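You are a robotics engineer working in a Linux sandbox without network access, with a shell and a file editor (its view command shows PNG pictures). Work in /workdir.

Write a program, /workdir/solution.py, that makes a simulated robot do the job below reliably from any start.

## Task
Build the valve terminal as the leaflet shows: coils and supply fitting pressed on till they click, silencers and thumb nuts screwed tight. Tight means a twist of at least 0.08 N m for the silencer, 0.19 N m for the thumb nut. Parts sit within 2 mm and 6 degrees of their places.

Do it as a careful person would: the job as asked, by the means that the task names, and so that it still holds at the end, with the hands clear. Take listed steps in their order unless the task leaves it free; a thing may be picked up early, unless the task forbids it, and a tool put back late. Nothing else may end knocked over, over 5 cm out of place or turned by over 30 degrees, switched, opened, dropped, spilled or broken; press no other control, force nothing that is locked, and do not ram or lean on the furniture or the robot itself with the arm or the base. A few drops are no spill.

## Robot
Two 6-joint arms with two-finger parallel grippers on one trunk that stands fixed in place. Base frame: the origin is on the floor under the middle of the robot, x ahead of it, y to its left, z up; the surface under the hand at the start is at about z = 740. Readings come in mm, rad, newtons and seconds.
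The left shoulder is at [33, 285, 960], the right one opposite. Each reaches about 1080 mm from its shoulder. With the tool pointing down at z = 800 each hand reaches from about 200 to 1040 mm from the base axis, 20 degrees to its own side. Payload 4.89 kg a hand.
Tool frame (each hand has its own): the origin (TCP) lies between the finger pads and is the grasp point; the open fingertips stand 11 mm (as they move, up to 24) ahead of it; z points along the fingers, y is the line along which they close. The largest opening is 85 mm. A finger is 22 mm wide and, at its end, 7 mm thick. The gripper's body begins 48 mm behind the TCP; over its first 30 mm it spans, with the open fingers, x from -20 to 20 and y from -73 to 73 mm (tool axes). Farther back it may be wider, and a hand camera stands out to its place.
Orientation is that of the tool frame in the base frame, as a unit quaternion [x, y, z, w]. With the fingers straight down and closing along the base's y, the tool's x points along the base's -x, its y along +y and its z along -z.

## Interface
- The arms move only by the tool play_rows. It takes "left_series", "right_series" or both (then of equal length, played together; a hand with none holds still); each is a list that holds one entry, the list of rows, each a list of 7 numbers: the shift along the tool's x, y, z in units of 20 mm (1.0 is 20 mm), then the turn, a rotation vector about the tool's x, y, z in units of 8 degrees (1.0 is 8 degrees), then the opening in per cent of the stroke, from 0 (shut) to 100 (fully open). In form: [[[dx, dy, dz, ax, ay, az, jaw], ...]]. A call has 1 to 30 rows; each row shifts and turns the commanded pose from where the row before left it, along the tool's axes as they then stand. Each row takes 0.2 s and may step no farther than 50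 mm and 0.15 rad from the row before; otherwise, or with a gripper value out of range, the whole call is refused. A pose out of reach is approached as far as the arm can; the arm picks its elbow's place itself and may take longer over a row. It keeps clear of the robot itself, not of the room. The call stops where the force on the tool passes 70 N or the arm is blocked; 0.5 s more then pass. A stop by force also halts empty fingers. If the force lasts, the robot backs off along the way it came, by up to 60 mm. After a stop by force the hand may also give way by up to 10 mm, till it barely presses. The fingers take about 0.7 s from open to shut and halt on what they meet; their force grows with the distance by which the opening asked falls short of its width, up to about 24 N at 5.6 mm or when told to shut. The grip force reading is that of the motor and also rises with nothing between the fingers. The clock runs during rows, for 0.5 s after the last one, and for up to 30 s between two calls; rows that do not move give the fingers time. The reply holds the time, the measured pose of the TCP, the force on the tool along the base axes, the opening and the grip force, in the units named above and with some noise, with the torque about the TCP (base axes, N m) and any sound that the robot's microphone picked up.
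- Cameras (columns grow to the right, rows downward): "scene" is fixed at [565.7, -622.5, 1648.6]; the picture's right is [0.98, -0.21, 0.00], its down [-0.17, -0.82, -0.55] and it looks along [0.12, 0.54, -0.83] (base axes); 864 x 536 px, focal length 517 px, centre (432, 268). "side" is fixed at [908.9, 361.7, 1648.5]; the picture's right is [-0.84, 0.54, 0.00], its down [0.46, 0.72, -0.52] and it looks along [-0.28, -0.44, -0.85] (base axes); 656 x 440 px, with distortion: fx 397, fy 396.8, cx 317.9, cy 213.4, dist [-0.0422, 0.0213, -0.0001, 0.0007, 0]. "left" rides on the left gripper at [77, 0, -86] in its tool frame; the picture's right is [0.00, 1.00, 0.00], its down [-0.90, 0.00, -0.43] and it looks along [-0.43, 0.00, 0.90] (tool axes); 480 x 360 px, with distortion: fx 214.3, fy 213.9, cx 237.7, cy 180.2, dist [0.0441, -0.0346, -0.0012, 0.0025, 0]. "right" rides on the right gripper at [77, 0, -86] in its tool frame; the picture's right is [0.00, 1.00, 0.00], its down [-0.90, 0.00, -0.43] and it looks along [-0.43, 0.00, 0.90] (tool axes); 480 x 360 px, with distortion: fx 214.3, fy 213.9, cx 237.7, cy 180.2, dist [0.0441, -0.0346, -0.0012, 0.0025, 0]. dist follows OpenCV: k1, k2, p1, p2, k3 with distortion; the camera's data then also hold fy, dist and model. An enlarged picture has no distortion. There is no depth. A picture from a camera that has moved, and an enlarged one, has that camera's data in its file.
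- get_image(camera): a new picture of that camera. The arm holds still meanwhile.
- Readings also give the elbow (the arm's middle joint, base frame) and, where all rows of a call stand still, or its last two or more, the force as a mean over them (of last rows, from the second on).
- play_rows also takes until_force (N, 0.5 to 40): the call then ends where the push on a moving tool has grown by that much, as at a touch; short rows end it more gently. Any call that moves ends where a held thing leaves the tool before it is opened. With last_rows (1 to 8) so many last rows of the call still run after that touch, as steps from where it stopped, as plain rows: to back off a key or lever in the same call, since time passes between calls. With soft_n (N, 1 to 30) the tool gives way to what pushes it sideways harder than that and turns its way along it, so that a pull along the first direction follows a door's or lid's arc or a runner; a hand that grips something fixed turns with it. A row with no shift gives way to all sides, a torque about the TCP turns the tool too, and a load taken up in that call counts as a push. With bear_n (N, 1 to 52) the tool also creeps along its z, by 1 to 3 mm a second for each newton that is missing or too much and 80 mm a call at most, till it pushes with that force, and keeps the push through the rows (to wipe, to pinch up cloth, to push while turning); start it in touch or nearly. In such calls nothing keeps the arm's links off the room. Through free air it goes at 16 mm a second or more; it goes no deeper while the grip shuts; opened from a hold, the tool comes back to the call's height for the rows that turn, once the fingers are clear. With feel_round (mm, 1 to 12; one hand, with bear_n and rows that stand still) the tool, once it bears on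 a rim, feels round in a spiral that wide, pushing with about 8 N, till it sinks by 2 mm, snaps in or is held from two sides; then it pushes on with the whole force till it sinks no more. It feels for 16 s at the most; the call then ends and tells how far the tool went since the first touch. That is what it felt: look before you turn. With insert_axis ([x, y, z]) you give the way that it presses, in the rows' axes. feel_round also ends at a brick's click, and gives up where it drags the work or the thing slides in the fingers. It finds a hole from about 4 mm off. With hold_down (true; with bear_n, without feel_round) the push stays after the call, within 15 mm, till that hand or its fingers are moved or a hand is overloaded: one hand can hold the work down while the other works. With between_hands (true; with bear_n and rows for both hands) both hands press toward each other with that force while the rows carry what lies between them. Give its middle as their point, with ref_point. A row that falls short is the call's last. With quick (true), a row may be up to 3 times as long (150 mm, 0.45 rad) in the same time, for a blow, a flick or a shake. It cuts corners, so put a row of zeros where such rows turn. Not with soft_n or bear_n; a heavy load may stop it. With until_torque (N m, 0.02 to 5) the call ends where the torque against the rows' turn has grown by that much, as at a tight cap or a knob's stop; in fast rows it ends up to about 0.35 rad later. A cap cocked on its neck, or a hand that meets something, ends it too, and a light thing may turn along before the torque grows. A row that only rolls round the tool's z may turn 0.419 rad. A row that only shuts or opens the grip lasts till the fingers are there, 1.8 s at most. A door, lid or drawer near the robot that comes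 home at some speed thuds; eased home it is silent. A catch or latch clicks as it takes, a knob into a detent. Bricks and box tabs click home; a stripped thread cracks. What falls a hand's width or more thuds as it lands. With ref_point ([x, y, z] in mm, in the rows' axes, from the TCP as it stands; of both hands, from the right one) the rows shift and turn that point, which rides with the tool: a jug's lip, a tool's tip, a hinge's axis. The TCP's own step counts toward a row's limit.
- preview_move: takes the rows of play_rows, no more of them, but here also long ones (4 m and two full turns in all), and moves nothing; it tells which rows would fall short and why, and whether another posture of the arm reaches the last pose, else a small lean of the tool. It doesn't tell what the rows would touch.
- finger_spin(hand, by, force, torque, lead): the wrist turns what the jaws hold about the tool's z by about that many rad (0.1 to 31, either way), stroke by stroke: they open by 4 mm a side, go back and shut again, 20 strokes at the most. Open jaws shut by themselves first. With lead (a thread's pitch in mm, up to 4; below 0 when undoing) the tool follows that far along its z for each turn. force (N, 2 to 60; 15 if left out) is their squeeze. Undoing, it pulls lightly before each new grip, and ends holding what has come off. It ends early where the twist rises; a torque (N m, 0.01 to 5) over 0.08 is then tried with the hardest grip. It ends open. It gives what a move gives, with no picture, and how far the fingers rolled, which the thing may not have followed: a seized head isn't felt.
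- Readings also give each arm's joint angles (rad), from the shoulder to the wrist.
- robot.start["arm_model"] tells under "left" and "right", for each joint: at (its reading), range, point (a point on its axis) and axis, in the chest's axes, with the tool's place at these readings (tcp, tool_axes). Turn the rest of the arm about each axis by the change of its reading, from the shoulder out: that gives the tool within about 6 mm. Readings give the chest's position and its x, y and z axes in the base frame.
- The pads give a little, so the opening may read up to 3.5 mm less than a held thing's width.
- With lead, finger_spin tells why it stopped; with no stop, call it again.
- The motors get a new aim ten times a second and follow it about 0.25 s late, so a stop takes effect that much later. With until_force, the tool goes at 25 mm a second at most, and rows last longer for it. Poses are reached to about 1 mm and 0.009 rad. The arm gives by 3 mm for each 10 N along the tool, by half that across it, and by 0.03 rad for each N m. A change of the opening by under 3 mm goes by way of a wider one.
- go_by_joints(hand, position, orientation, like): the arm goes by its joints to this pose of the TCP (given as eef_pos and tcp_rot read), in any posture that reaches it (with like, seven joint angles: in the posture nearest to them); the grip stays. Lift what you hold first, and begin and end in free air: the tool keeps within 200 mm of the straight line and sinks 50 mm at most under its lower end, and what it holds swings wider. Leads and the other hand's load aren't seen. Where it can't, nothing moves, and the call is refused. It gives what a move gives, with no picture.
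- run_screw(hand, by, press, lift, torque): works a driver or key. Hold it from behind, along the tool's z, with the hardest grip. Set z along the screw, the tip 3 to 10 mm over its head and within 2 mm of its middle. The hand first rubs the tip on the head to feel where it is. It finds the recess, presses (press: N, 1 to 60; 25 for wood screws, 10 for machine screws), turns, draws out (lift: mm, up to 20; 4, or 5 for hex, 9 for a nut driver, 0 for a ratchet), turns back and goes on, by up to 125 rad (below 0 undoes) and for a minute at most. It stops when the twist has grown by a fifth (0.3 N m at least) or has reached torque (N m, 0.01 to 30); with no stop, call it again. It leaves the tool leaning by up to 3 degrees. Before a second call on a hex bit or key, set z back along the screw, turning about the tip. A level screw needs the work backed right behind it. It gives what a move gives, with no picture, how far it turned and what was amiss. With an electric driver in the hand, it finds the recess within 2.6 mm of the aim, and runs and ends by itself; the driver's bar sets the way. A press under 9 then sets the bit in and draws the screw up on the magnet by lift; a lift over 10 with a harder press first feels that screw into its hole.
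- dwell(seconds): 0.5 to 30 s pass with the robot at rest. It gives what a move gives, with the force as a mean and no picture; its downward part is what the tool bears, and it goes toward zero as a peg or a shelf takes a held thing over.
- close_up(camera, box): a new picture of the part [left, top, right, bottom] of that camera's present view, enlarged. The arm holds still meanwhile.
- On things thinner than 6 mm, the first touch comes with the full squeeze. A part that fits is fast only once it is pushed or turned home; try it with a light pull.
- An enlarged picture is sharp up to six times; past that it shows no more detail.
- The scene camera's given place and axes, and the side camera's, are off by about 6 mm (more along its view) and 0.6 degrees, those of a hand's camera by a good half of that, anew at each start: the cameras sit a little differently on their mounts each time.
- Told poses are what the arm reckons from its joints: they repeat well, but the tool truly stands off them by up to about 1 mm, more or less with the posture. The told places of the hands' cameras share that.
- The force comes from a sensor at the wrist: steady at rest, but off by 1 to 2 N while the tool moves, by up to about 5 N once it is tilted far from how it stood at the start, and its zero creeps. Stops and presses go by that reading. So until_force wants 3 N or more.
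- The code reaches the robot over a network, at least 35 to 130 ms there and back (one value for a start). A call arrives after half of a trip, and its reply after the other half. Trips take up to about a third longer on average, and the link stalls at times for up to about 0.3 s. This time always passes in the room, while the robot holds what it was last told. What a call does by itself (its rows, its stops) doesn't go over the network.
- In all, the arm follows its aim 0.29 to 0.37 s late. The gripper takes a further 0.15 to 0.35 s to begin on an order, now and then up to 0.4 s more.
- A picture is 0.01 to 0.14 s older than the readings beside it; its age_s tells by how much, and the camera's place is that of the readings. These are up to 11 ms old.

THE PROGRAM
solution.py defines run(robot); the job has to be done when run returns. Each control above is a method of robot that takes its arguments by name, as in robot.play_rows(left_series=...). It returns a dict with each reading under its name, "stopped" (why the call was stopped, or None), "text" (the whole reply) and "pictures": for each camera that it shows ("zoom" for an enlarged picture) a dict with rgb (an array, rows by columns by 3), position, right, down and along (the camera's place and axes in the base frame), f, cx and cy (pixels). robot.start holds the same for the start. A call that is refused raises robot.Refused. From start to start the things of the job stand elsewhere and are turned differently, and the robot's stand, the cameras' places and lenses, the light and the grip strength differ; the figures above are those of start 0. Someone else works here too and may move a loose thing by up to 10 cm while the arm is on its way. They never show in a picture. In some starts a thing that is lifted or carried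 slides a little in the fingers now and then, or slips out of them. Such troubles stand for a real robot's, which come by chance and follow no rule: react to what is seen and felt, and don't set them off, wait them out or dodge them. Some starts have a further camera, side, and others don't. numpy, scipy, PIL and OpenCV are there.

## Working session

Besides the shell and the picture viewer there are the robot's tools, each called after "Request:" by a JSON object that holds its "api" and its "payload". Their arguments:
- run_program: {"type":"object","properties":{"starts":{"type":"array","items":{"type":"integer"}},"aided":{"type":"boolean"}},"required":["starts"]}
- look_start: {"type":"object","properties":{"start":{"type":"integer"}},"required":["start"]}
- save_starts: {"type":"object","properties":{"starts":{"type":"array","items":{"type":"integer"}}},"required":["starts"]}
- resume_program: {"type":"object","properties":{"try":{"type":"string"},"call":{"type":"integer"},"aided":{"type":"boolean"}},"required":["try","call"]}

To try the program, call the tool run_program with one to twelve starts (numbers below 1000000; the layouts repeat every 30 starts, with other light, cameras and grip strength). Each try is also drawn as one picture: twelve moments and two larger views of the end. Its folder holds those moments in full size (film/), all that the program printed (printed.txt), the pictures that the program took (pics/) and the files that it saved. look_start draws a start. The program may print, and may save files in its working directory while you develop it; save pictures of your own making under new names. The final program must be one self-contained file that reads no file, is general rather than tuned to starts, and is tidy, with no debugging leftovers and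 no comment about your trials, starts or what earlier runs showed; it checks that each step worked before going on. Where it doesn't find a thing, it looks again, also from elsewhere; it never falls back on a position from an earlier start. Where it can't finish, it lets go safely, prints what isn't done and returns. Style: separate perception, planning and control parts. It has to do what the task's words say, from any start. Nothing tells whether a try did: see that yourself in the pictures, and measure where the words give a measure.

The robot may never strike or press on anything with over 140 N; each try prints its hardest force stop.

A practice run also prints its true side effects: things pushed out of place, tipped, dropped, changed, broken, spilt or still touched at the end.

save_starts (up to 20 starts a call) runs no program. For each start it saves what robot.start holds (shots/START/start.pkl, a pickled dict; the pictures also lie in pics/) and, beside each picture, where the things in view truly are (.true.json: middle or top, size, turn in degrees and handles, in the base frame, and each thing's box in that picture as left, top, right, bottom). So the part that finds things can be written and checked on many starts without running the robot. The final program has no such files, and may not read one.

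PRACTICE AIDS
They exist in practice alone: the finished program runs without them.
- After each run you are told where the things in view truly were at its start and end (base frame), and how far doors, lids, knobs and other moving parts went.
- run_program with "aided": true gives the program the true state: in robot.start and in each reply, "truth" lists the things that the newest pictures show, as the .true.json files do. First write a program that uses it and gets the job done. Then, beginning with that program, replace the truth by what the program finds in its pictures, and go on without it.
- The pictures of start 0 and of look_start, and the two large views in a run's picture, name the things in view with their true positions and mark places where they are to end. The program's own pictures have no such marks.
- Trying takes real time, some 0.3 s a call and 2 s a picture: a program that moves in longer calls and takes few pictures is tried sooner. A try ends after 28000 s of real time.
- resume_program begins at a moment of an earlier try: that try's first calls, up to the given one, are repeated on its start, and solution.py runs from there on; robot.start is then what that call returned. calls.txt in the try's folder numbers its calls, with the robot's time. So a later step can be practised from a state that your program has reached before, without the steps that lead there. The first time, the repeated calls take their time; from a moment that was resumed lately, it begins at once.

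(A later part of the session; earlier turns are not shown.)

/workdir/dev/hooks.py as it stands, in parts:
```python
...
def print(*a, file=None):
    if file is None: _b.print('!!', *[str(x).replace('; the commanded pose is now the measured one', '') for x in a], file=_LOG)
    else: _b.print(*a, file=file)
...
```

Request:
{"api": "run_program", "payload": {"starts": [264,266,267,268,269,270,273,274,275,276,277,285]}}

```text
start 264: the program ran to its end; ended at 1332 s after 470 calls; force stops 0; side effects: none; picture: runs/052_start264/film.png
truly, at the start (base frame, mm): seal plate middle [601.0, 299.0, 753.0], turned -92.0 degrees; blue valve middle [570.0, 370.0, 760.0], turned -54.0 degrees; seal plate middle [601.0, 240.0, 753.0], turned -90.0 degrees; red valve middle [828.0, 330.0, 760.0], turned 36.0 degrees; seal plate middle [694.0, 130.0, 742.0], turned -59.0 degrees; gold valve middle [743.0, 191.0, 760.0], turned 87.0 degrees; seal plate middle [596.0, 186.0, 753.0], turned -96.0 degrees; blue valve middle [856.0, 5.0, 760.0], turned 5.0 degrees; clamp bar middle [583.0, -55.0, 754.0], turned -90.0 degrees; solenoid coil middle [635.0, -129.0, 754.0], turned 70.0 degrees; solenoid coil middle [652.0, -303.0, 754.0], turned -130.0 degrees; solenoid coil middle [660.0, 14.0, 754.0], turned -158.0 degrees; solenoid coil middle [827.0, -160.0, 754.0], turned 94.0 degrees; silencer middle [529.0, 18.0, 761.0], turned 138.0 degrees; thumb nut middle [809.0, -78.0, 747.0], turned 138.0 degrees; silencer middle [522.0, -400.0, 761.0], turned 67.0 degrees
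truly, at the end (base frame, mm): seal plate middle [722.0, -112.0, 766.0], turned -90.0 degrees; blue valve middle [736.0, 2.0, 789.0], turned -90.0 degrees; seal plate middle [722.0, -74.0, 766.0], turned -90.0 degrees; red valve middle [737.0, -36.0, 789.0], turned -90.0 degrees; seal plate middle [722.0, 2.0, 766.0], turned -90.0 degrees; gold valve middle [736.0, -74.0, 789.0], turned -89.0 degrees; seal plate middle [722.0, -36.0, 766.0], turned -90.0 degrees; blue valve middle [736.0, -112.0, 789.0], turned -90.0 degrees; clamp bar middle [719.0, -55.0, 802.0], turned -90.0 degrees; solenoid coil middle [768.0, -74.0, 797.0], turned -89.0 degrees; solenoid coil middle [768.0, 2.0, 797.0], turned -90.0 degrees; solenoid coil middle [768.0, -112.0, 797.0], turned -90.0 degrees; solenoid coil middle [769.0, -36.0, 797.0], turned -90.0 degrees; silencer middle [750.0, 82.0, 785.0], turned 97.0 degrees; thumb nut middle [720.0, -155.0, 812.0], turned 134.0 degrees; silencer middle [750.0, -192.0, 785.0], turned 55.0 degrees
The valve terminal is built.

start 266: the program ran to its end; ended at 1478 s after 495 calls; force stops 0; side effects: none; picture: runs/052_start266/film.png
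truly, at the start (base frame, mm): seal plate middle [696.0, 397.0, 753.0], turned -94.0 degrees; blue valve middle [956.0, 192.0, 760.0], turned 163.0 degrees; seal plate middle [647.0, 332.0, 742.0], turned -88.0 degrees; red valve middle [1004.0, 304.0, 760.0], turned -60.0 degrees; seal plate middle [698.0, 295.0, 753.0], turned -90.0 degrees; gold valve middle [822.0, 296.0, 760.0], turned 95.0 degrees; seal plate middle [699.0, 210.0, 742.0], turned -83.0 degrees; blue valve middle [800.0, 397.0, 760.0], turned -83.0 degrees; clamp bar middle [680.0, 59.0, 754.0], turned -91.0 degrees; solenoid coil middle [913.0, -327.0, 754.0], turned -169.0 degrees; solenoid coil middle [746.0, -66.0, 754.0], turned -149.0 degrees; solenoid coil middle [851.0, -200.0, 754.0], turned -56.0 degrees; solenoid coil middle [814.0, -308.0, 754.0], turned 69.0 degrees; silencer middle [724.0, -123.0, 761.0], turned -111.0 degrees; thumb nut middle [747.0, 69.0, 747.0], turned -119.0 degrees; silencer middle [732.0, -269.0, 761.0], turned 148.0 degrees
truly, at the end (base frame, mm): seal plate middle [822.0, 26.0, 766.0], turned -89.0 degrees; blue valve middle [836.0, -12.0, 789.0], turned -90.0 degrees; seal plate middle [822.0, -12.0, 766.0], turned -90.0 degrees; red valve middle [836.0, 64.0, 789.0], turned -89.0 degrees; seal plate middle [822.0, 102.0, 766.0], turned -90.0 degrees; gold valve middle [837.0, 26.0, 789.0], turned -90.0 degrees; seal plate middle [822.0, 64.0, 766.0], turned -90.0 degrees; blue valve middle [836.0, 102.0, 789.0], turned -90.0 degrees; clamp bar middle [820.0, 45.0, 802.0], turned -90.0 degrees; solenoid coil middle [869.0, 26.0, 797.0], turned -90.0 degrees; solenoid coil middle [868.0, 102.0, 797.0], turned -90.0 degrees; solenoid coil middle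 [868.0, 64.0, 797.0], turned -90.0 degrees; solenoid coil middle [868.0, -12.0, 797.0], turned -90.0 degrees; silencer middle [850.0, 182.0, 785.0], turned -78.0 degrees; thumb nut middle [820.0, 145.0, 812.0], turned -144.0 degrees; silencer middle [850.0, -92.0, 785.0], turned 167.0 degrees
The valve terminal is built.

start 267: the program ran to its end; ended at 1447 s after 493 calls; force stops 0; side effects: none; picture: runs/052_start267/film.png
truly, at the start (base frame, mm): seal plate middle [751.0, 355.0, 742.0], turned -115.0 degrees; blue valve middle [939.0, 308.0, 760.0], turned -162.0 degrees; seal plate middle [693.0, 289.0, 753.0], turned -83.0 degrees; red valve middle [986.0, 65.0, 760.0], turned 168.0 degrees; seal plate middle [649.0, 241.0, 744.0], turned -102.0 degrees; gold valve middle [996.0, 369.0, 760.0], turned -3.0 degrees; seal plate middle [677.0, 147.0, 742.0], turned -108.0 degrees; blue valve middle [823.0, 241.0, 760.0], turned -37.0 degrees; clamp bar middle [714.0, -18.0, 750.0], turned -72.0 degrees; solenoid coil middle [739.0, -196.0, 754.0], turned -94.0 degrees; solenoid coil middle [824.0, -242.0, 754.0], turned -81.0 degrees; solenoid coil middle [779.0, -312.0, 754.0], turned 114.0 degrees; solenoid coil middle [908.0, 12.0, 754.0], turned -158.0 degrees; silencer middle [781.0, -382.0, 761.0], turned 89.0 degrees; thumb nut middle [720.0, -313.0, 747.0], turned -174.0 degrees; silencer middle [909.0, -121.0, 761.0], turned 11.0 degrees
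truly, at the end (base frame, mm): seal plate middle [822.0, -24.0, 766.0], turned -89.0 degrees; blue valve middle [837.0, -62.0, 789.0], turned -90.0 degrees; seal plate middle [822.0, 51.0, 766.0], turned -90.0 degrees; red valve middle [837.0, 14.0, 789.0], turned -89.0 degrees; seal plate middle [822.0, -62.0, 766.0], turned -90.0 degrees; gold valve middle [836.0, -24.0, 789.0], turned -90.0 degrees; seal plate middle [822.0, 14.0, 766.0], turned -90.0 degrees; blue valve middle [837.0, 52.0, 789.0], turned -89.0 degrees; clamp bar middle [820.0, -5.0, 802.0], turned -90.0 degrees; solenoid coil middle [869.0, 15.0, 797.0], turned -89.0 degrees; solenoid coil middle [868.0, -24.0, 797.0], turned -90.0 degrees; solenoid coil middle [869.0, -62.0, 797.0], turned -90.0 degrees; solenoid coil middle [869.0, 53.0, 797.0], turned -88.0 degrees; silencer middle [850.0, 132.0, 785.0], turned 77.0 degrees; thumb nut middle [820.0, -105.0, 812.0], turned -176.0 degrees; silencer middle [850.0, -142.0, 785.0], turned 29.0 degrees
The valve terminal is built.

start 268: the program ran to its end; ended at 1499 s after 520 calls; force stops 0; side effects: none; picture: runs/052_start268/film.png
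truly, at the start (base frame, mm): seal plate middle [789.0, 429.0, 742.0], turned -90.0 degrees; blue valve middle [725.0, 100.0, 760.0], turned 174.0 degrees; seal plate middle [698.0, 412.0, 753.0], turned -108.0 degrees; red valve middle [930.0, 298.0, 760.0], turned -168.0 degrees; seal plate middle [750.0, 339.0, 742.0], turned -89.0 degrees; gold valve middle [841.0, 330.0, 760.0], turned -143.0 degrees; seal plate middle [690.0, 251.0, 742.0], turned -100.0 degrees; blue valve middle [908.0, 469.0, 760.0], turned -79.0 degrees; clamp bar middle [685.0, 84.0, 754.0], turned -91.0 degrees; solenoid coil middle [750.0, -157.0, 754.0], turned 28.0 degrees; solenoid coil middle [775.0, -98.0, 754.0], turned -179.0 degrees; solenoid coil middle [729.0, -44.0, 754.0], turned 148.0 degrees; solenoid coil middle [768.0, 82.0, 754.0], turned -172.0 degrees; silencer middle [630.0, 18.0, 761.0], turned -79.0 degrees; thumb nut middle [837.0, -172.0, 747.0], turned -153.0 degrees; silencer middle [910.0, -51.0, 761.0], turned 150.0 degrees
truly, at the end (base frame, mm): seal plate middle [822.0, 76.0, 766.0], turned -90.0 degrees; blue valve middle [836.0, 38.0, 789.0], turned -90.0 degrees; seal plate middle [822.0, 152.0, 766.0], turned -90.0 degrees; red valve middle [836.0, 114.0, 789.0], turned -89.0 degrees; seal plate middle [822.0, 38.0, 766.0], turned -90.0 degrees; gold valve middle [836.0, 76.0, 789.0], turned -90.0 degrees; seal plate middle [822.0, 114.0, 766.0], turned -90.0 degrees; blue valve middle [836.0, 152.0, 789.0], turned -89.0 degrees; clamp bar middle [820.0, 95.0, 802.0], turned -90.0 degrees; solenoid coil middle [868.0, 115.0, 797.0], turned -89.0 degrees; solenoid coil middle [868.0, 153.0, 797.0], turned -89.0 degrees; solenoid coil middle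 [868.0, 76.0, 797.0], turned -89.0 degrees; solenoid coil middle [868.0, 38.0, 797.0], turned -90.0 degrees; silencer middle [850.0, 232.0, 785.0], turned -77.0 degrees; thumb nut middle [820.0, 195.0, 812.0], turned -177.0 degrees; silencer middle [850.0, -42.0, 785.0], turned 152.0 degrees
The valve terminal is built.

start 269: the program ran to its end; ended at 1587 s after 538 calls; force stops 0; side effects: none; picture: runs/052_start269/film.png
truly, at the start (base frame, mm): seal plate middle [679.0, 381.0, 742.0], turned -93.0 degrees; blue valve middle [766.0, 231.0, 760.0], turned 4.0 degrees; seal plate middle [677.0, 280.0, 752.0], turned -89.0 degrees; red valve middle [912.0, 152.0, 760.0], turned -19.0 degrees; seal plate middle [732.0, 113.0, 742.0], turned -96.0 degrees; gold valve middle [816.0, 378.0, 760.0], turned 85.0 degrees; seal plate middle [675.0, 226.0, 752.0], turned -97.0 degrees; blue valve middle [933.0, 336.0, 760.0], turned -73.0 degrees; clamp bar middle [646.0, 16.0, 743.0], turned -90.0 degrees; solenoid coil middle [977.0, -299.0, 754.0], turned 6.0 degrees; solenoid coil middle [819.0, -221.0, 754.0], turned -26.0 degrees; solenoid coil middle [718.0, -14.0, 754.0], turned 41.0 degrees; solenoid coil middle [963.0, -237.0, 754.0], turned -78.0 degrees; silencer middle [903.0, -144.0, 761.0], turned 59.0 degrees; thumb nut middle [902.0, 25.0, 747.0], turned 110.0 degrees; silencer middle [745.0, -85.0, 761.0], turned -102.0 degrees
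truly, at the end (base frame, mm): seal plate middle [822.0, 52.0, 766.0], turned -90.0 degrees; blue valve middle [836.0, -62.0, 789.0], turned -90.0 degrees; seal plate middle [822.0, -24.0, 766.0], turned -90.0 degrees; red valve middle [837.0, 14.0, 789.0], turned -90.0 degrees; seal plate middle [822.0, 14.0, 766.0], turned -90.0 degrees; gold valve middle [837.0, -24.0, 789.0], turned -89.0 degrees; seal plate middle [822.0, -62.0, 766.0], turned -90.0 degrees; blue valve middle [837.0, 52.0, 789.0], turned -89.0 degrees; clamp bar middle [820.0, -5.0, 802.0], turned -90.0 degrees; solenoid coil middle [868.0, -62.0, 797.0], turned -90.0 degrees; solenoid coil middle [869.0, 14.0, 797.0], turned -89.0 degrees; solenoid coil middle [869.0, -23.0, 797.0], turned -89.0 degrees; solenoid coil middle [869.0, 53.0, 797.0], turned -89.0 degrees; silencer middle [850.0, -142.0, 785.0], turned 77.0 degrees; thumb nut middle [820.0, -105.0, 812.0], turned 123.0 degrees; silencer middle [850.0, 132.0, 785.0], turned -85.0 degrees
Trouble: the supply fitting isn't where it was
The valve terminal is built.

start 270: the program ran to its end; ended at 1659 s after 547 calls; force stops 0; side effects: none; picture: runs/052_start270/film.png
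truly, at the start (base frame, mm): seal plate middle [706.0, 272.0, 742.0], turned -99.0 degrees; blue valve middle [820.0, -70.0, 760.0], turned -10.0 degrees; seal plate middle [590.0, 195.0, 753.0], turned -86.0 degrees; red valve middle [645.0, -60.0, 760.0], turned 27.0 degrees; seal plate middle [642.0, 145.0, 748.0], turned -92.0 degrees; gold valve middle [744.0, 151.0, 760.0], turned -26.0 degrees; seal plate middle [599.0, 62.0, 742.0], turned -91.0 degrees; blue valve middle [903.0, 213.0, 760.0], turned -118.0 degrees; clamp bar middle [576.0, -86.0, 754.0], turned -87.0 degrees; solenoid coil middle [744.0, -366.0, 754.0], turned -59.0 degrees; solenoid coil middle [706.0, -316.0, 754.0], turned 97.0 degrees; solenoid coil middle [815.0, -238.0, 754.0], turned -156.0 degrees; solenoid coil middle [626.0, -169.0, 754.0], turned -150.0 degrees; silencer middle [680.0, -469.0, 761.0], turned 16.0 degrees; thumb nut middle [691.0, -390.0, 747.0], turned 52.0 degrees; silencer middle [536.0, -184.0, 761.0], turned -70.0 degrees
truly, at the end (base frame, mm): seal plate middle [722.0, -162.0, 766.0], turned -90.0 degrees; blue valve middle [737.0, -48.0, 789.0], turned -91.0 degrees; seal plate middle [722.0, -86.0, 766.0], turned -90.0 degrees; red valve middle [737.0, -86.0, 789.0], turned -90.0 degrees; seal plate middle [722.0, -124.0, 766.0], turned -90.0 degrees; gold valve middle [736.0, -124.0, 789.0], turned -90.0 degrees; seal plate middle [722.0, -48.0, 766.0], turned -90.0 degrees; blue valve middle [736.0, -162.0, 789.0], turned -90.0 degrees; clamp bar middle [720.0, -105.0, 802.0], turned -90.0 degrees; solenoid coil middle [769.0, -86.0, 797.0], turned -90.0 degrees; solenoid coil middle [768.0, -162.0, 797.0], turned -90.0 degrees; solenoid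 coil middle [768.0, -124.0, 797.0], turned -90.0 degrees; solenoid coil middle [769.0, -49.0, 797.0], turned -90.0 degrees; silencer middle [750.0, 32.0, 785.0], turned 48.0 degrees; thumb nut middle [720.0, -205.0, 812.0], turned 74.0 degrees; silencer middle [750.0, -242.0, 785.0], turned -99.0 degrees
Trouble: the left hand didn't get to its place (stopped in row 11 (left hand): the held thing left the tool; the commanded pose is now the measured one)
Trouble: the right hand didn't get to its place (stopped in row 13 (right hand): the held thing left the tool; the commanded pose is now the measured one)
Trouble: the gold valve isn't where it was
Trouble: the coil slipped out
Trouble: the right hand didn't get to its place (stopped in row 1 (right hand): the held thing left the tool; the commanded pose is now the measured one)
The valve terminal is built.

start 273: the program ran to its end; ended at 1385 s after 484 calls; force stops 0; side effects: none; picture: runs/052_start273/film.png
truly, at the start (base frame, mm): seal plate middle [731.0, 200.0, 742.0], turned -68.0 degrees; blue valve middle [782.0, 106.0, 760.0], turned 89.0 degrees; seal plate middle [598.0, 224.0, 742.0], turned -93.0 degrees; red valve middle [880.0, 301.0, 760.0], turned -124.0 degrees; seal plate middle [601.0, 158.0, 744.0], turned -96.0 degrees; gold valve middle [884.0, -26.0, 760.0], turned -45.0 degrees; seal plate middle [761.0, 148.0, 742.0], turned -89.0 degrees; blue valve middle [875.0, 202.0, 760.0], turned -137.0 degrees; clamp bar middle [636.0, -102.0, 754.0], turned -88.0 degrees; solenoid coil middle [899.0, -266.0, 754.0], turned 8.0 degrees; solenoid coil middle [891.0, -134.0, 754.0], turned -50.0 degrees; solenoid coil middle [844.0, -370.0, 754.0], turned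 77.0 degrees; solenoid coil middle [837.0, -425.0, 754.0], turned 99.0 degrees; silencer middle [871.0, -194.0, 761.0], turned -116.0 degrees; thumb nut middle [739.0, -379.0, 747.0], turned 3.0 degrees; silencer middle [850.0, -283.0, 761.0], turned 148.0 degrees
truly, at the end (base frame, mm): seal plate middle [772.0, -48.0, 766.0], turned -90.0 degrees; blue valve middle [786.0, -162.0, 789.0], turned -90.0 degrees; seal plate middle [772.0, -124.0, 766.0], turned -90.0 degrees; red valve middle [787.0, -86.0, 789.0], turned -89.0 degrees; seal plate middle [772.0, -162.0, 766.0], turned -90.0 degrees; gold valve middle [787.0, -124.0, 789.0], turned -90.0 degrees; seal plate middle [772.0, -86.0, 766.0], turned -90.0 degrees; blue valve middle [786.0, -48.0, 789.0], turned -90.0 degrees; clamp bar middle [770.0, -104.0, 802.0], turned -90.0 degrees; solenoid coil middle [819.0, -85.0, 797.0], turned -89.0 degrees; solenoid coil middle [818.0, -48.0, 797.0], turned -90.0 degrees; solenoid coil middle [818.0, -162.0, 797.0], turned -90.0 degrees; solenoid coil middle [819.0, -124.0, 797.0], turned -90.0 degrees; silencer middle [800.0, 32.0, 785.0], turned -172.0 degrees; thumb nut middle [770.0, -5.0, 812.0], turned -91.0 degrees; silencer middle [800.0, -242.0, 785.0], turned 135.0 degrees
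The valve terminal is built.

start 274: the program ran to its end; ended at 1448 s after 500 calls; force stops 0; side effects: none; picture: runs/052_start274/film.png
truly, at the start (base frame, mm): seal plate middle [677.0, 358.0, 742.0], turned -113.0 degrees; blue valve middle [706.0, 259.0, 760.0], turned -170.0 degrees; seal plate middle [601.0, 299.0, 753.0], turned -90.0 degrees; red valve middle [811.0, 226.0, 760.0], turned 166.0 degrees; seal plate middle [575.0, 240.0, 752.0], turned -84.0 degrees; gold valve middle [516.0, 325.0, 760.0], turned 171.0 degrees; seal plate middle [643.0, 142.0, 742.0], turned -102.0 degrees; blue valve middle [893.0, 372.0, 760.0], turned 146.0 degrees; clamp bar middle [557.0, 3.0, 743.0], turned -90.0 degrees; solenoid coil middle [691.0, -350.0, 754.0], turned 131.0 degrees; solenoid coil middle [784.0, -238.0, 754.0], turned -53.0 degrees; solenoid coil middle [670.0, -201.0, 754.0], turned -116.0 degrees; solenoid coil middle [865.0, -175.0, 754.0], turned -36.0 degrees; silencer middle [851.0, -294.0, 761.0], turned 73.0 degrees; thumb nut middle [519.0, -148.0, 747.0], turned 29.0 degrees; silencer middle [951.0, -215.0, 761.0], turned -115.0 degrees
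truly, at the end (base frame, mm): seal plate middle [722.0, 52.0, 766.0], turned -90.0 degrees; blue valve middle [737.0, 52.0, 789.0], turned -89.0 degrees; seal plate middle [722.0, 14.0, 766.0], turned -90.0 degrees; red valve middle [737.0, 14.0, 789.0], turned -90.0 degrees; seal plate middle [722.0, -62.0, 766.0], turned -90.0 degrees; gold valve middle [737.0, -24.0, 789.0], turned -90.0 degrees; seal plate middle [722.0, -24.0, 766.0], turned -90.0 degrees; blue valve middle [737.0, -62.0, 789.0], turned -90.0 degrees; clamp bar middle [720.0, -5.0, 802.0], turned -90.0 degrees; solenoid coil middle [769.0, -62.0, 797.0], turned -90.0 degrees; solenoid coil middle [769.0, 14.0, 797.0], turned -90.0 degrees; solenoid coil middle [769.0, 53.0, 797.0], turned -89.0 degrees; solenoid coil middle [769.0, -24.0, 797.0], turned -90.0 degrees; silencer middle [750.0, 132.0, 785.0], turned 31.0 degrees; thumb nut middle [720.0, -105.0, 812.0], turned 21.0 degrees; silencer middle [750.0, -142.0, 785.0], turned -159.0 degrees
The valve terminal is built.

start 275: the program ran to its end; ended at 1369 s after 470 calls; force stops 0; side effects: none; picture: runs/052_start275/film.png
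truly, at the start (base frame, mm): seal plate middle [729.0, 339.0, 742.0], turned -90.0 degrees; blue valve middle [664.0, 423.0, 760.0], turned 31.0 degrees; seal plate middle [580.0, 330.0, 753.0], turned -89.0 degrees; red valve middle [809.0, 262.0, 760.0], turned 83.0 degrees; seal plate middle [676.0, 222.0, 742.0], turned -68.0 degrees; gold valve middle [816.0, 168.0, 760.0], turned -4.0 degrees; seal plate middle [596.0, 207.0, 753.0], turned -101.0 degrees; blue valve middle [649.0, 117.0, 760.0], turned -28.0 degrees; clamp bar middle [574.0, 11.0, 754.0], turned -90.0 degrees; solenoid coil middle [661.0, -262.0, 754.0], turned -109.0 degrees; solenoid coil middle [764.0, -294.0, 754.0], turned -79.0 degrees; solenoid coil middle [845.0, 57.0, 754.0], turned -92.0 degrees; solenoid coil middle [852.0, -132.0, 754.0], turned -24.0 degrees; silencer middle [655.0, -179.0, 761.0], turned 3.0 degrees; thumb nut middle [818.0, -51.0, 747.0], turned -103.0 degrees; silencer middle [860.0, -265.0, 761.0], turned 152.0 degrees
truly, at the end (base frame, mm): seal plate middle [722.0, -24.0, 766.0], turned -90.0 degrees; blue valve middle [737.0, -63.0, 789.0], turned -90.0 degrees; seal plate middle [722.0, -62.0, 766.0], turned -90.0 degrees; red valve middle [737.0, 14.0, 789.0], turned -89.0 degrees; seal plate middle [722.0, 14.0, 766.0], turned -90.0 degrees; gold valve middle [736.0, -24.0, 789.0], turned -90.0 degrees; seal plate middle [722.0, 52.0, 766.0], turned -90.0 degrees; blue valve middle [736.0, 52.0, 789.0], turned -89.0 degrees; clamp bar middle [720.0, -4.0, 802.0], turned -90.0 degrees; solenoid coil middle [769.0, 14.0, 797.0], turned -89.0 degrees; solenoid coil middle [768.0, 52.0, 797.0], turned -90.0 degrees; solenoid coil middle [769.0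, -63.0, 797.0], turned -90.0 degrees; solenoid coil middle [768.0, -24.0, 797.0], turned -90.0 degrees; silencer middle [750.0, 132.0, 785.0], turned 21.0 degrees; thumb nut middle [720.0, 95.0, 812.0], turned -98.0 degrees; silencer middle [750.0, -142.0, 785.0], turned 169.0 degrees
The valve terminal is built.

start 276: the program ran to its end; ended at 1372 s after 464 calls; force stops 0; side effects: none; picture: runs/052_start276/film.png
truly, at the start (base frame, mm): seal plate middle [545.0, 297.0, 753.0], turned -89.0 degrees; blue valve middle [487.0, 33.0, 760.0], turned -9.0 degrees; seal plate middle [653.0, 157.0, 742.0], turned -87.0 degrees; red valve middle [573.0, 47.0, 760.0], turned 5.0 degrees; seal plate middle [617.0, 196.0, 742.0], turned -94.0 degrees; gold valve middle [779.0, -122.0, 760.0], turned -25.0 degrees; seal plate middle [556.0, 134.0, 753.0], turned -75.0 degrees; blue valve middle [665.0, 257.0, 760.0], turned 111.0 degrees; clamp bar middle [533.0, -55.0, 754.0], turned -90.0 degrees; solenoid coil middle [716.0, -249.0, 754.0], turned 104.0 degrees; solenoid coil middle [600.0, -198.0, 754.0], turned -170.0 degrees; solenoid coil middle [773.0, -18.0, 754.0], turned 25.0 degrees; solenoid coil middle [615.0, -404.0, 754.0], turned -63.0 degrees; silencer middle [508.0, -354.0, 761.0], turned -29.0 degrees; thumb nut middle [480.0, -133.0, 747.0], turned 2.0 degrees; silencer middle [693.0, -376.0, 761.0], turned -88.0 degrees
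truly, at the end (base frame, mm): seal plate middle [672.0, -112.0, 766.0], turned -90.0 degrees; blue valve middle [686.0, 2.0, 789.0], turned -89.0 degrees; seal plate middle [672.0, -36.0, 766.0], turned -90.0 degrees; red valve middle [687.0, -36.0, 789.0], turned -90.0 degrees; seal plate middle [672.0, 2.0, 766.0], turned -90.0 degrees; gold valve middle [686.0, -74.0, 789.0], turned -89.0 degrees; seal plate middle [672.0, -74.0, 766.0], turned -90.0 degrees; blue valve middle [687.0, -112.0, 789.0], turned -90.0 degrees; clamp bar middle [670.0, -55.0, 802.0], turned -90.0 degrees; solenoid coil middle [719.0, -112.0, 797.0], turned -90.0 degrees; solenoid coil middle [718.0, -74.0, 797.0], turned -90.0 degrees; solenoid coil middle [719.0, -36.0, 797.0], turned -90.0 degrees; solenoid coil middle [718.0, 3.0, 797.0], turned -89.0 degrees; silencer middle [700.0, 82.0, 785.0], turned 5.0 degrees; thumb nut middle [670.0, 45.0, 812.0], turned -78.0 degrees; silencer middle [700.0, -192.0, 785.0], turned -99.0 degrees
The valve terminal is built.

start 277: the program ran to its end; ended at 1599 s after 529 calls; force stops 0; side effects: none; picture: runs/052_start277/film.png
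truly, at the start (base frame, mm): seal plate middle [476.0, 258.0, 752.0], turned -84.0 degrees; blue valve middle [747.0, 192.0, 760.0], turned 78.0 degrees; seal plate middle [616.0, 100.0, 742.0], turned -95.0 degrees; red valve middle [604.0, 211.0, 760.0], turned -125.0 degrees; seal plate middle [489.0, 52.0, 742.0], turned -92.0 degrees; gold valve middle [419.0, -83.0, 760.0], turned 169.0 degrees; seal plate middle [521.0, 98.0, 752.0], turned -88.0 degrees; blue valve middle [660.0, 306.0, 760.0], turned 67.0 degrees; clamp bar middle [542.0, -135.0, 743.0], turned -86.0 degrees; solenoid coil middle [760.0, -409.0, 754.0], turned 95.0 degrees; solenoid coil middle [608.0, -416.0, 754.0], turned 64.0 degrees; solenoid coil middle [661.0, -408.0, 754.0], turned 20.0 degrees; solenoid coil middle [636.0, -480.0, 754.0], turned -100.0 degrees; silencer middle [516.0, -272.0, 761.0], turned 180.0 degrees; thumb nut middle [691.0, -148.0, 747.0], turned -118.0 degrees; silencer middle [426.0, -295.0, 761.0], turned 86.0 degrees
truly, at the end (base frame, mm): seal plate middle [622.0, -124.0, 766.0], turned -90.0 degrees; blue valve middle [636.0, -162.0, 789.0], turned -90.0 degrees; seal plate middle [622.0, -48.0, 766.0], turned -90.0 degrees; red valve middle [637.0, -86.0, 789.0], turned -90.0 degrees; seal plate middle [622.0, -86.0, 766.0], turned -90.0 degrees; gold valve middle [636.0, -124.0, 789.0], turned -91.0 degrees; seal plate middle [622.0, -162.0, 766.0], turned -90.0 degrees; blue valve middle [637.0, -48.0, 789.0], turned -90.0 degrees; clamp bar middle [620.0, -105.0, 802.0], turned -90.0 degrees; solenoid coil middle [669.0, -86.0, 797.0], turned -90.0 degrees; solenoid coil middle [668.0, -125.0, 797.0], turned -91.0 degrees; solenoid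 coil middle [669.0, -48.0, 797.0], turned -90.0 degrees; solenoid coil middle [668.0, -162.0, 797.0], turned -90.0 degrees; silencer middle [650.0, 32.0, 785.0], turned 138.0 degrees; thumb nut middle [620.0, -5.0, 812.0], turned 160.0 degrees; silencer middle [650.0, -242.0, 785.0], turned 41.0 degrees
The valve terminal is built.

start 285: the program ran to its end; ended at 1412 s after 504 calls; force stops 0; side effects: none; picture: runs/052_start285/film.png
truly, at the start (base frame, mm): seal plate middle [750.0, 283.0, 742.0], turned -96.0 degrees; blue valve middle [809.0, 116.0, 760.0], turned 58.0 degrees; seal plate middle [669.0, 225.0, 752.0], turned -93.0 degrees; red valve middle [620.0, 41.0, 760.0], turned -97.0 degrees; seal plate middle [654.0, 179.0, 753.0], turned -87.0 degrees; gold valve middle [951.0, 230.0, 760.0], turned -71.0 degrees; seal plate middle [624.0, 121.0, 751.0], turned -84.0 degrees; blue valve middle [783.0, 201.0, 760.0], turned -81.0 degrees; clamp bar middle [600.0, -103.0, 743.0], turned -86.0 degrees; solenoid coil middle [875.0, -66.0, 754.0], turned 173.0 degrees; solenoid coil middle [880.0, -375.0, 754.0], turned -7.0 degrees; solenoid coil middle [697.0, -203.0, 754.0], turned 143.0 degrees; solenoid coil middle [905.0, -456.0, 754.0], turned -100.0 degrees; silencer middle [905.0, -111.0, 761.0], turned -132.0 degrees; thumb nut middle [671.0, -68.0, 747.0], turned 27.0 degrees; silencer middle [883.0, -151.0, 761.0], turned -44.0 degrees
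truly, at the end (base frame, mm): seal plate middle [772.0, -87.0, 766.0], turned -90.0 degrees; blue valve middle [787.0, -163.0, 789.0], turned -90.0 degrees; seal plate middle [772.0, -163.0, 766.0], turned -90.0 degrees; red valve middle [786.0, -86.0, 789.0], turned -89.0 degrees; seal plate middle [772.0, -48.0, 766.0], turned -90.0 degrees; gold valve middle [786.0, -124.0, 789.0], turned -90.0 degrees; seal plate middle [772.0, -124.0, 766.0], turned -89.0 degrees; blue valve middle [786.0, -48.0, 789.0], turned -90.0 degrees; clamp bar middle [770.0, -104.0, 802.0], turned -90.0 degrees; solenoid coil middle [819.0, -163.0, 797.0], turned -90.0 degrees; solenoid coil middle [818.0, -86.0, 797.0], turned -89.0 degrees; solenoid coil middle [818.0, -124.0, 797.0], turned -90.0 degrees; solenoid coil middle [818.0, -48.0, 797.0], turned -90.0 degrees; silencer middle [800.0, -242.0, 785.0], turned -145.0 degrees; thumb nut middle [770.0, -205.0, 812.0], turned 16.0 degrees; silencer middle [800.0, 32.0, 785.0], turned -29.0 degrees
The valve terminal is built.
```

```bash
cd /workdir; python - <<'E'
import cv2,glob,numpy as np,os
ims=[]
for r in sorted(glob.glob('runs/052_*')):
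    f=sorted(glob.glob(r+'/film/*.png'))[-1]; im=cv2.imread(f)
    hsv=cv2.cvtColor(im,cv2.COLOR_BGR2HSV)
    print(r,im.shape,len(os.listdir(r+'/pics')))
    c=cv2.resize(im[170:390,330:590],None,fx=1.7,fy=1.7,interpolation=cv2.INTER_CUBIC)
    cv2.putText(c,r.split('start')[1],(5,25),0,.9,(0,255,255),2); ims.append(c)
cv2.imwrite('v/end052.png',np.vstack([np.hstack(ims[i:i+4]) for i in (0,4,8)]))
E
```

```text
runs/052_start264 (400, 640, 3) 256
runs/052_start266 (400, 640, 3) 264
runs/052_start267 (400, 640, 3) 264
runs/052_start268 (400, 640, 3) 268
runs/052_start269 (400, 640, 3) 278
runs/052_start270 (400, 640, 3) 286
runs/052_start273 (400, 640, 3) 262
runs/052_start274 (400, 640, 3) 260
runs/052_start275 (400, 640, 3) 256
runs/052_start276 (400, 640, 3) 256
runs/052_start277 (400, 640, 3) 276
runs/052_start285 (400, 640, 3) 260
```

View /workdir/v/end052.png

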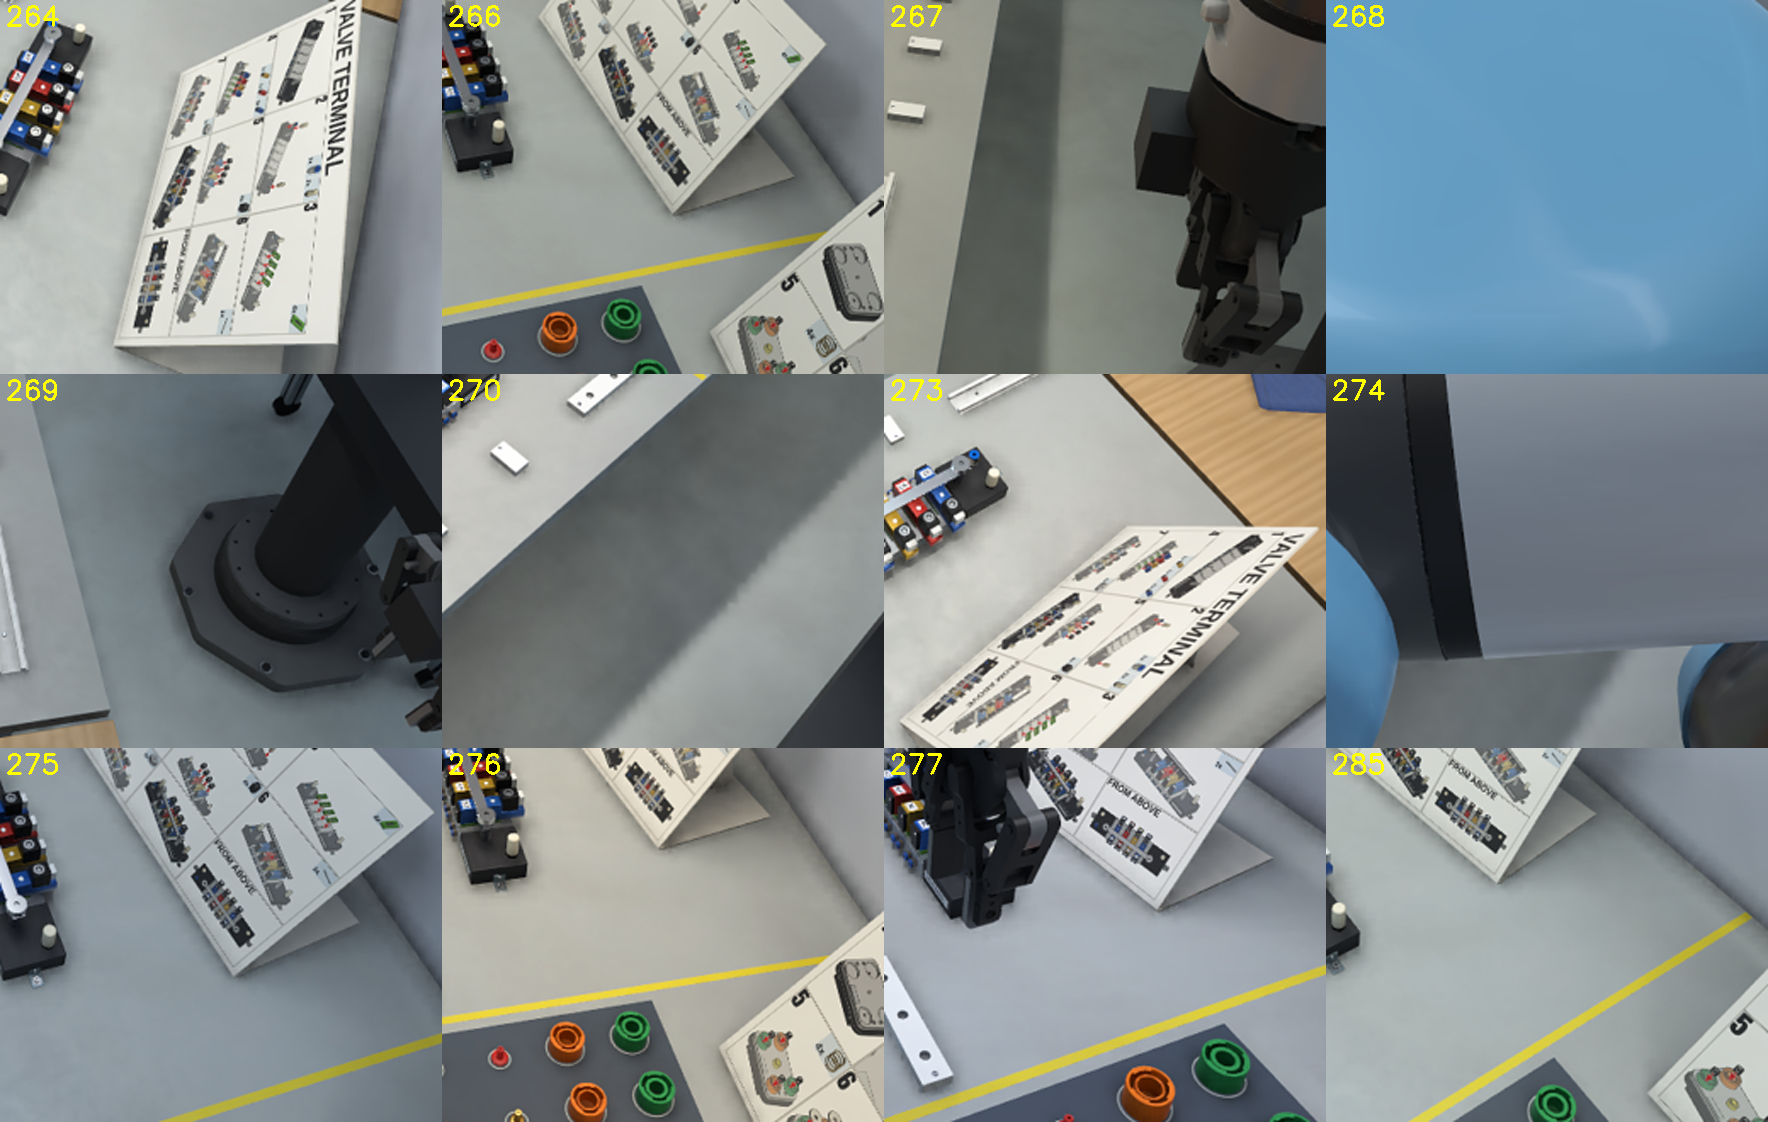

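View /workdir/runs/052_start270/film.png

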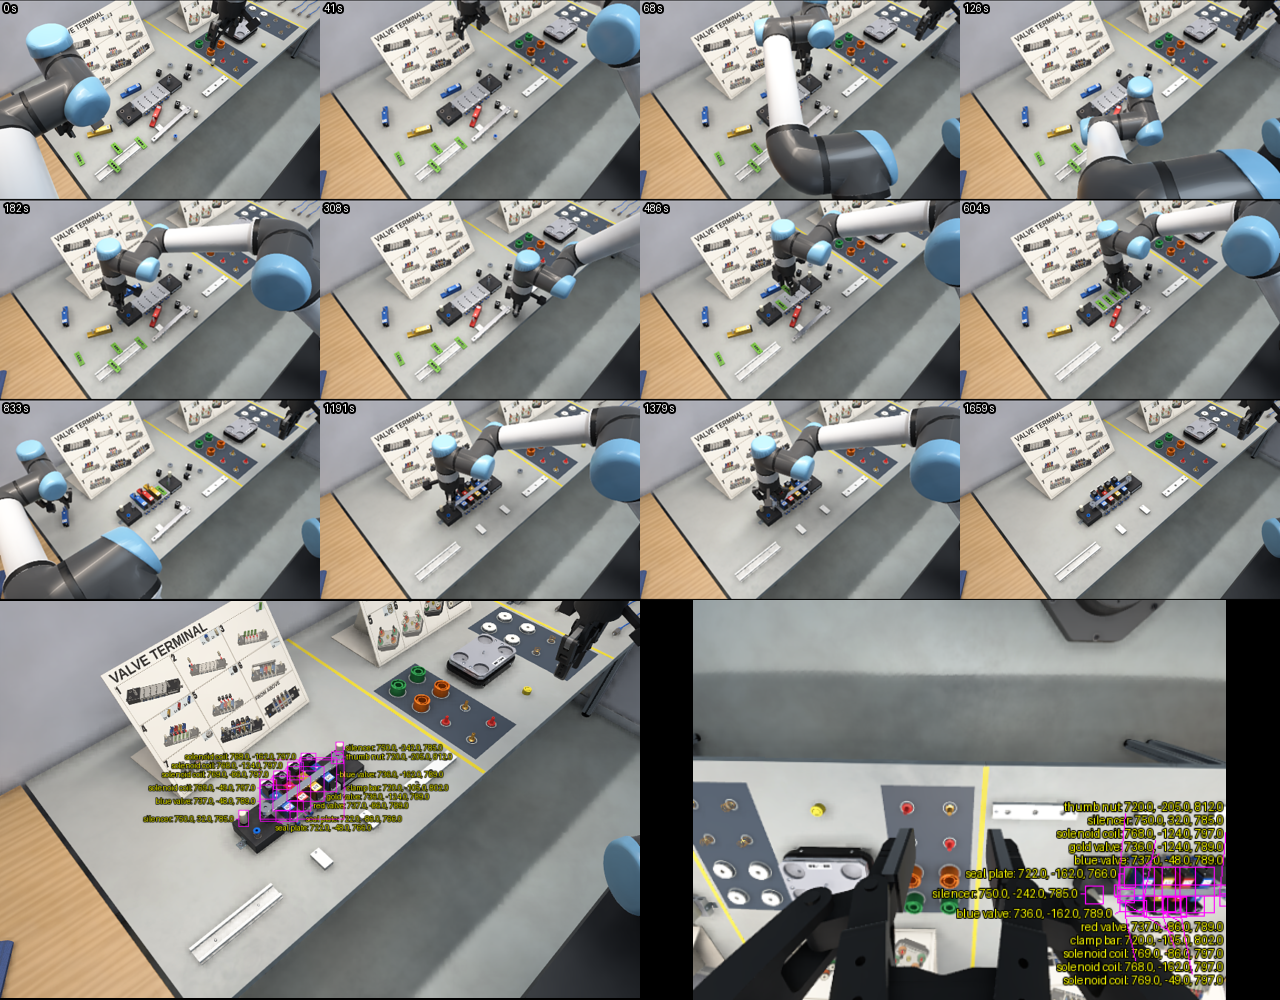

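```bash
cd /workdir; ls runs/052_start264/pics | tail -6; cat > dev/ends.py <<'E'
import cv2,glob,numpy as np,os,sys
ims=[]
for r in sorted(glob.glob(f'/workdir/runs/{sys.argv[1]}_*')):
    calls=[l.split()[-1] for l in open(r+'/calls.txt') if l[0].isdigit()]
    pics=sorted(glob.glob(r+'/pics/*.png')); n=calls.count('close_up'); pics=pics[-n:]
    k=0; spun=False; after=[]
    for c in calls:
        if c=='finger_spin': spun=True
        if c=='close_up':
            if spun: after.append(pics[k])
            spun=False; k+=1
    for f in after[-2:]:
        c=cv2.resize(cv2.imread(f),(320,240),interpolation=cv2.INTER_AREA); cv2.putText(c,r.split('start')[1],(5,22),0,.7,(0,255,255),2); ims.append(c)
while len(ims)%6: ims.append(0*ims[0])
cv2.imwrite('/workdir/v/ends.png',np.vstack([np.hstack(ims[i:i+6]) for i in range(0,len(ims),6)]))
E
python dev/ends.py 052
```

```text
488_zoom.json
488_zoom.png
517_zoom.json
517_zoom.png
518_zoom.json
518_zoom.png
```

View /workdir/v/ends.png

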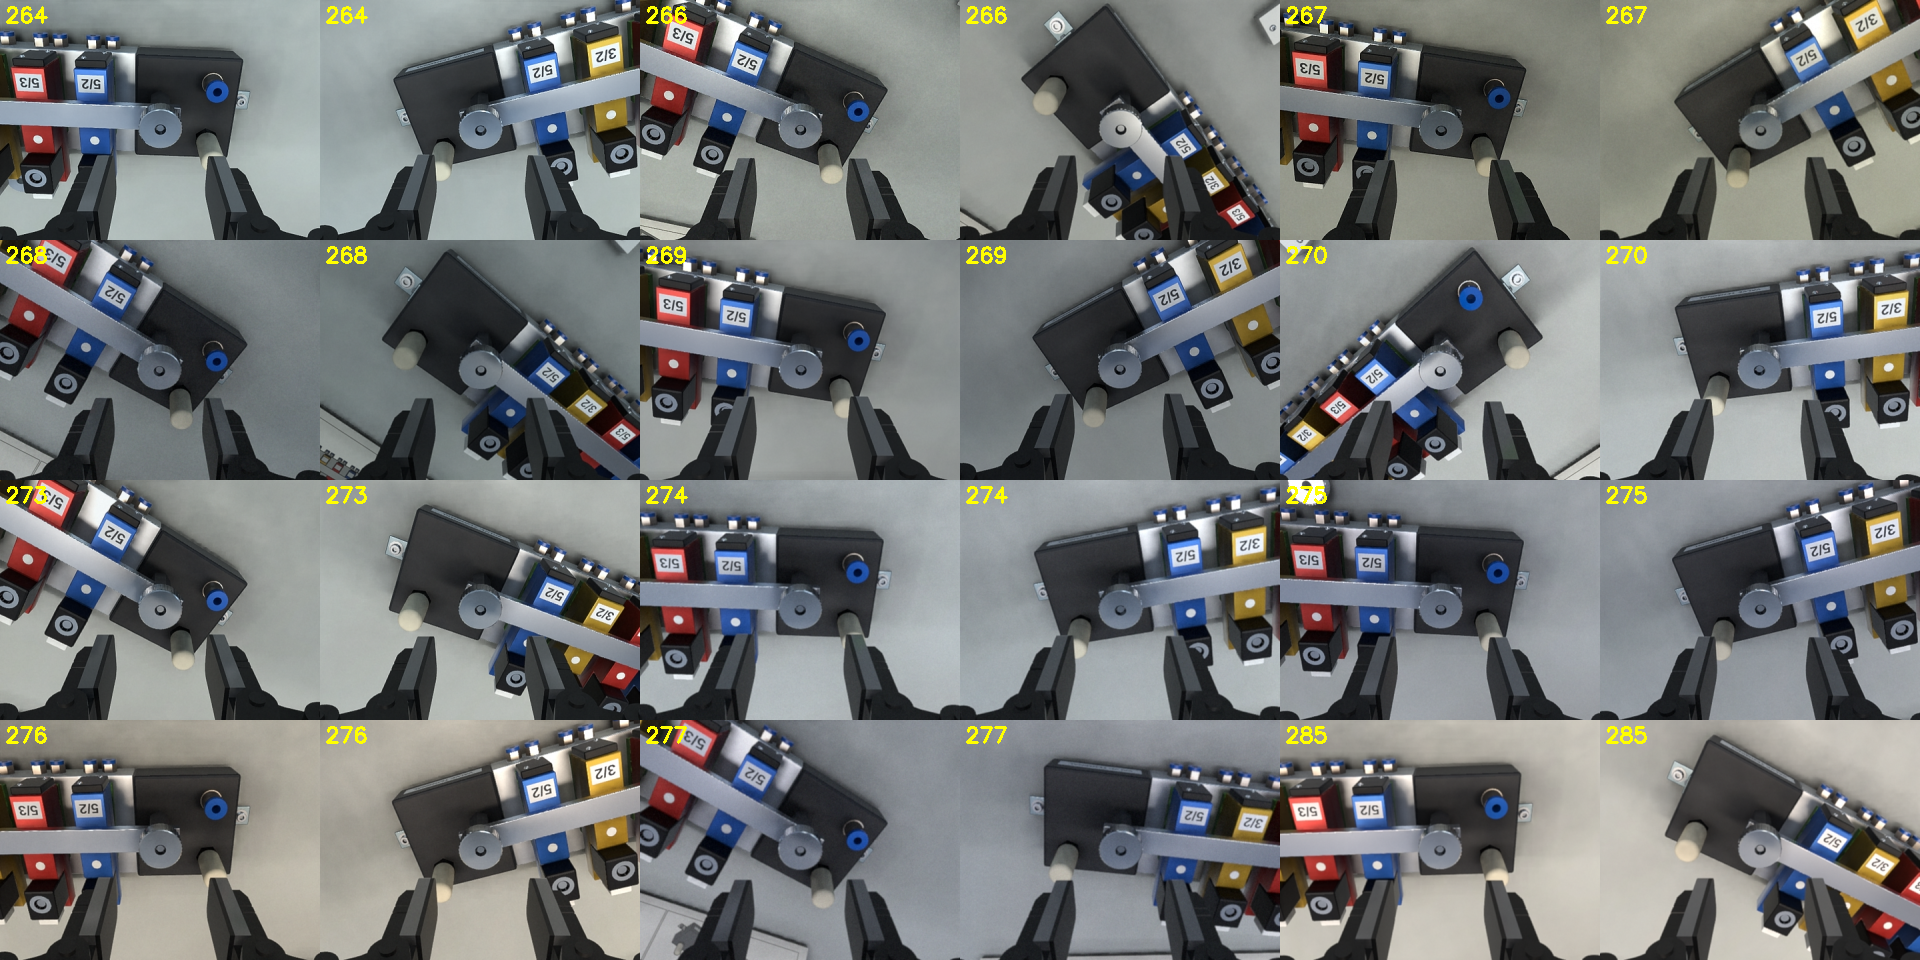

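```bash
cd /workdir; md5sum solution.py; ls runs | grep -E "start(279|280|281|282|283|284|286|287|288|289|290|291)$"
```

```text
bf196754477acb3a3a6796d2b5e9dc5a  solution.py
```

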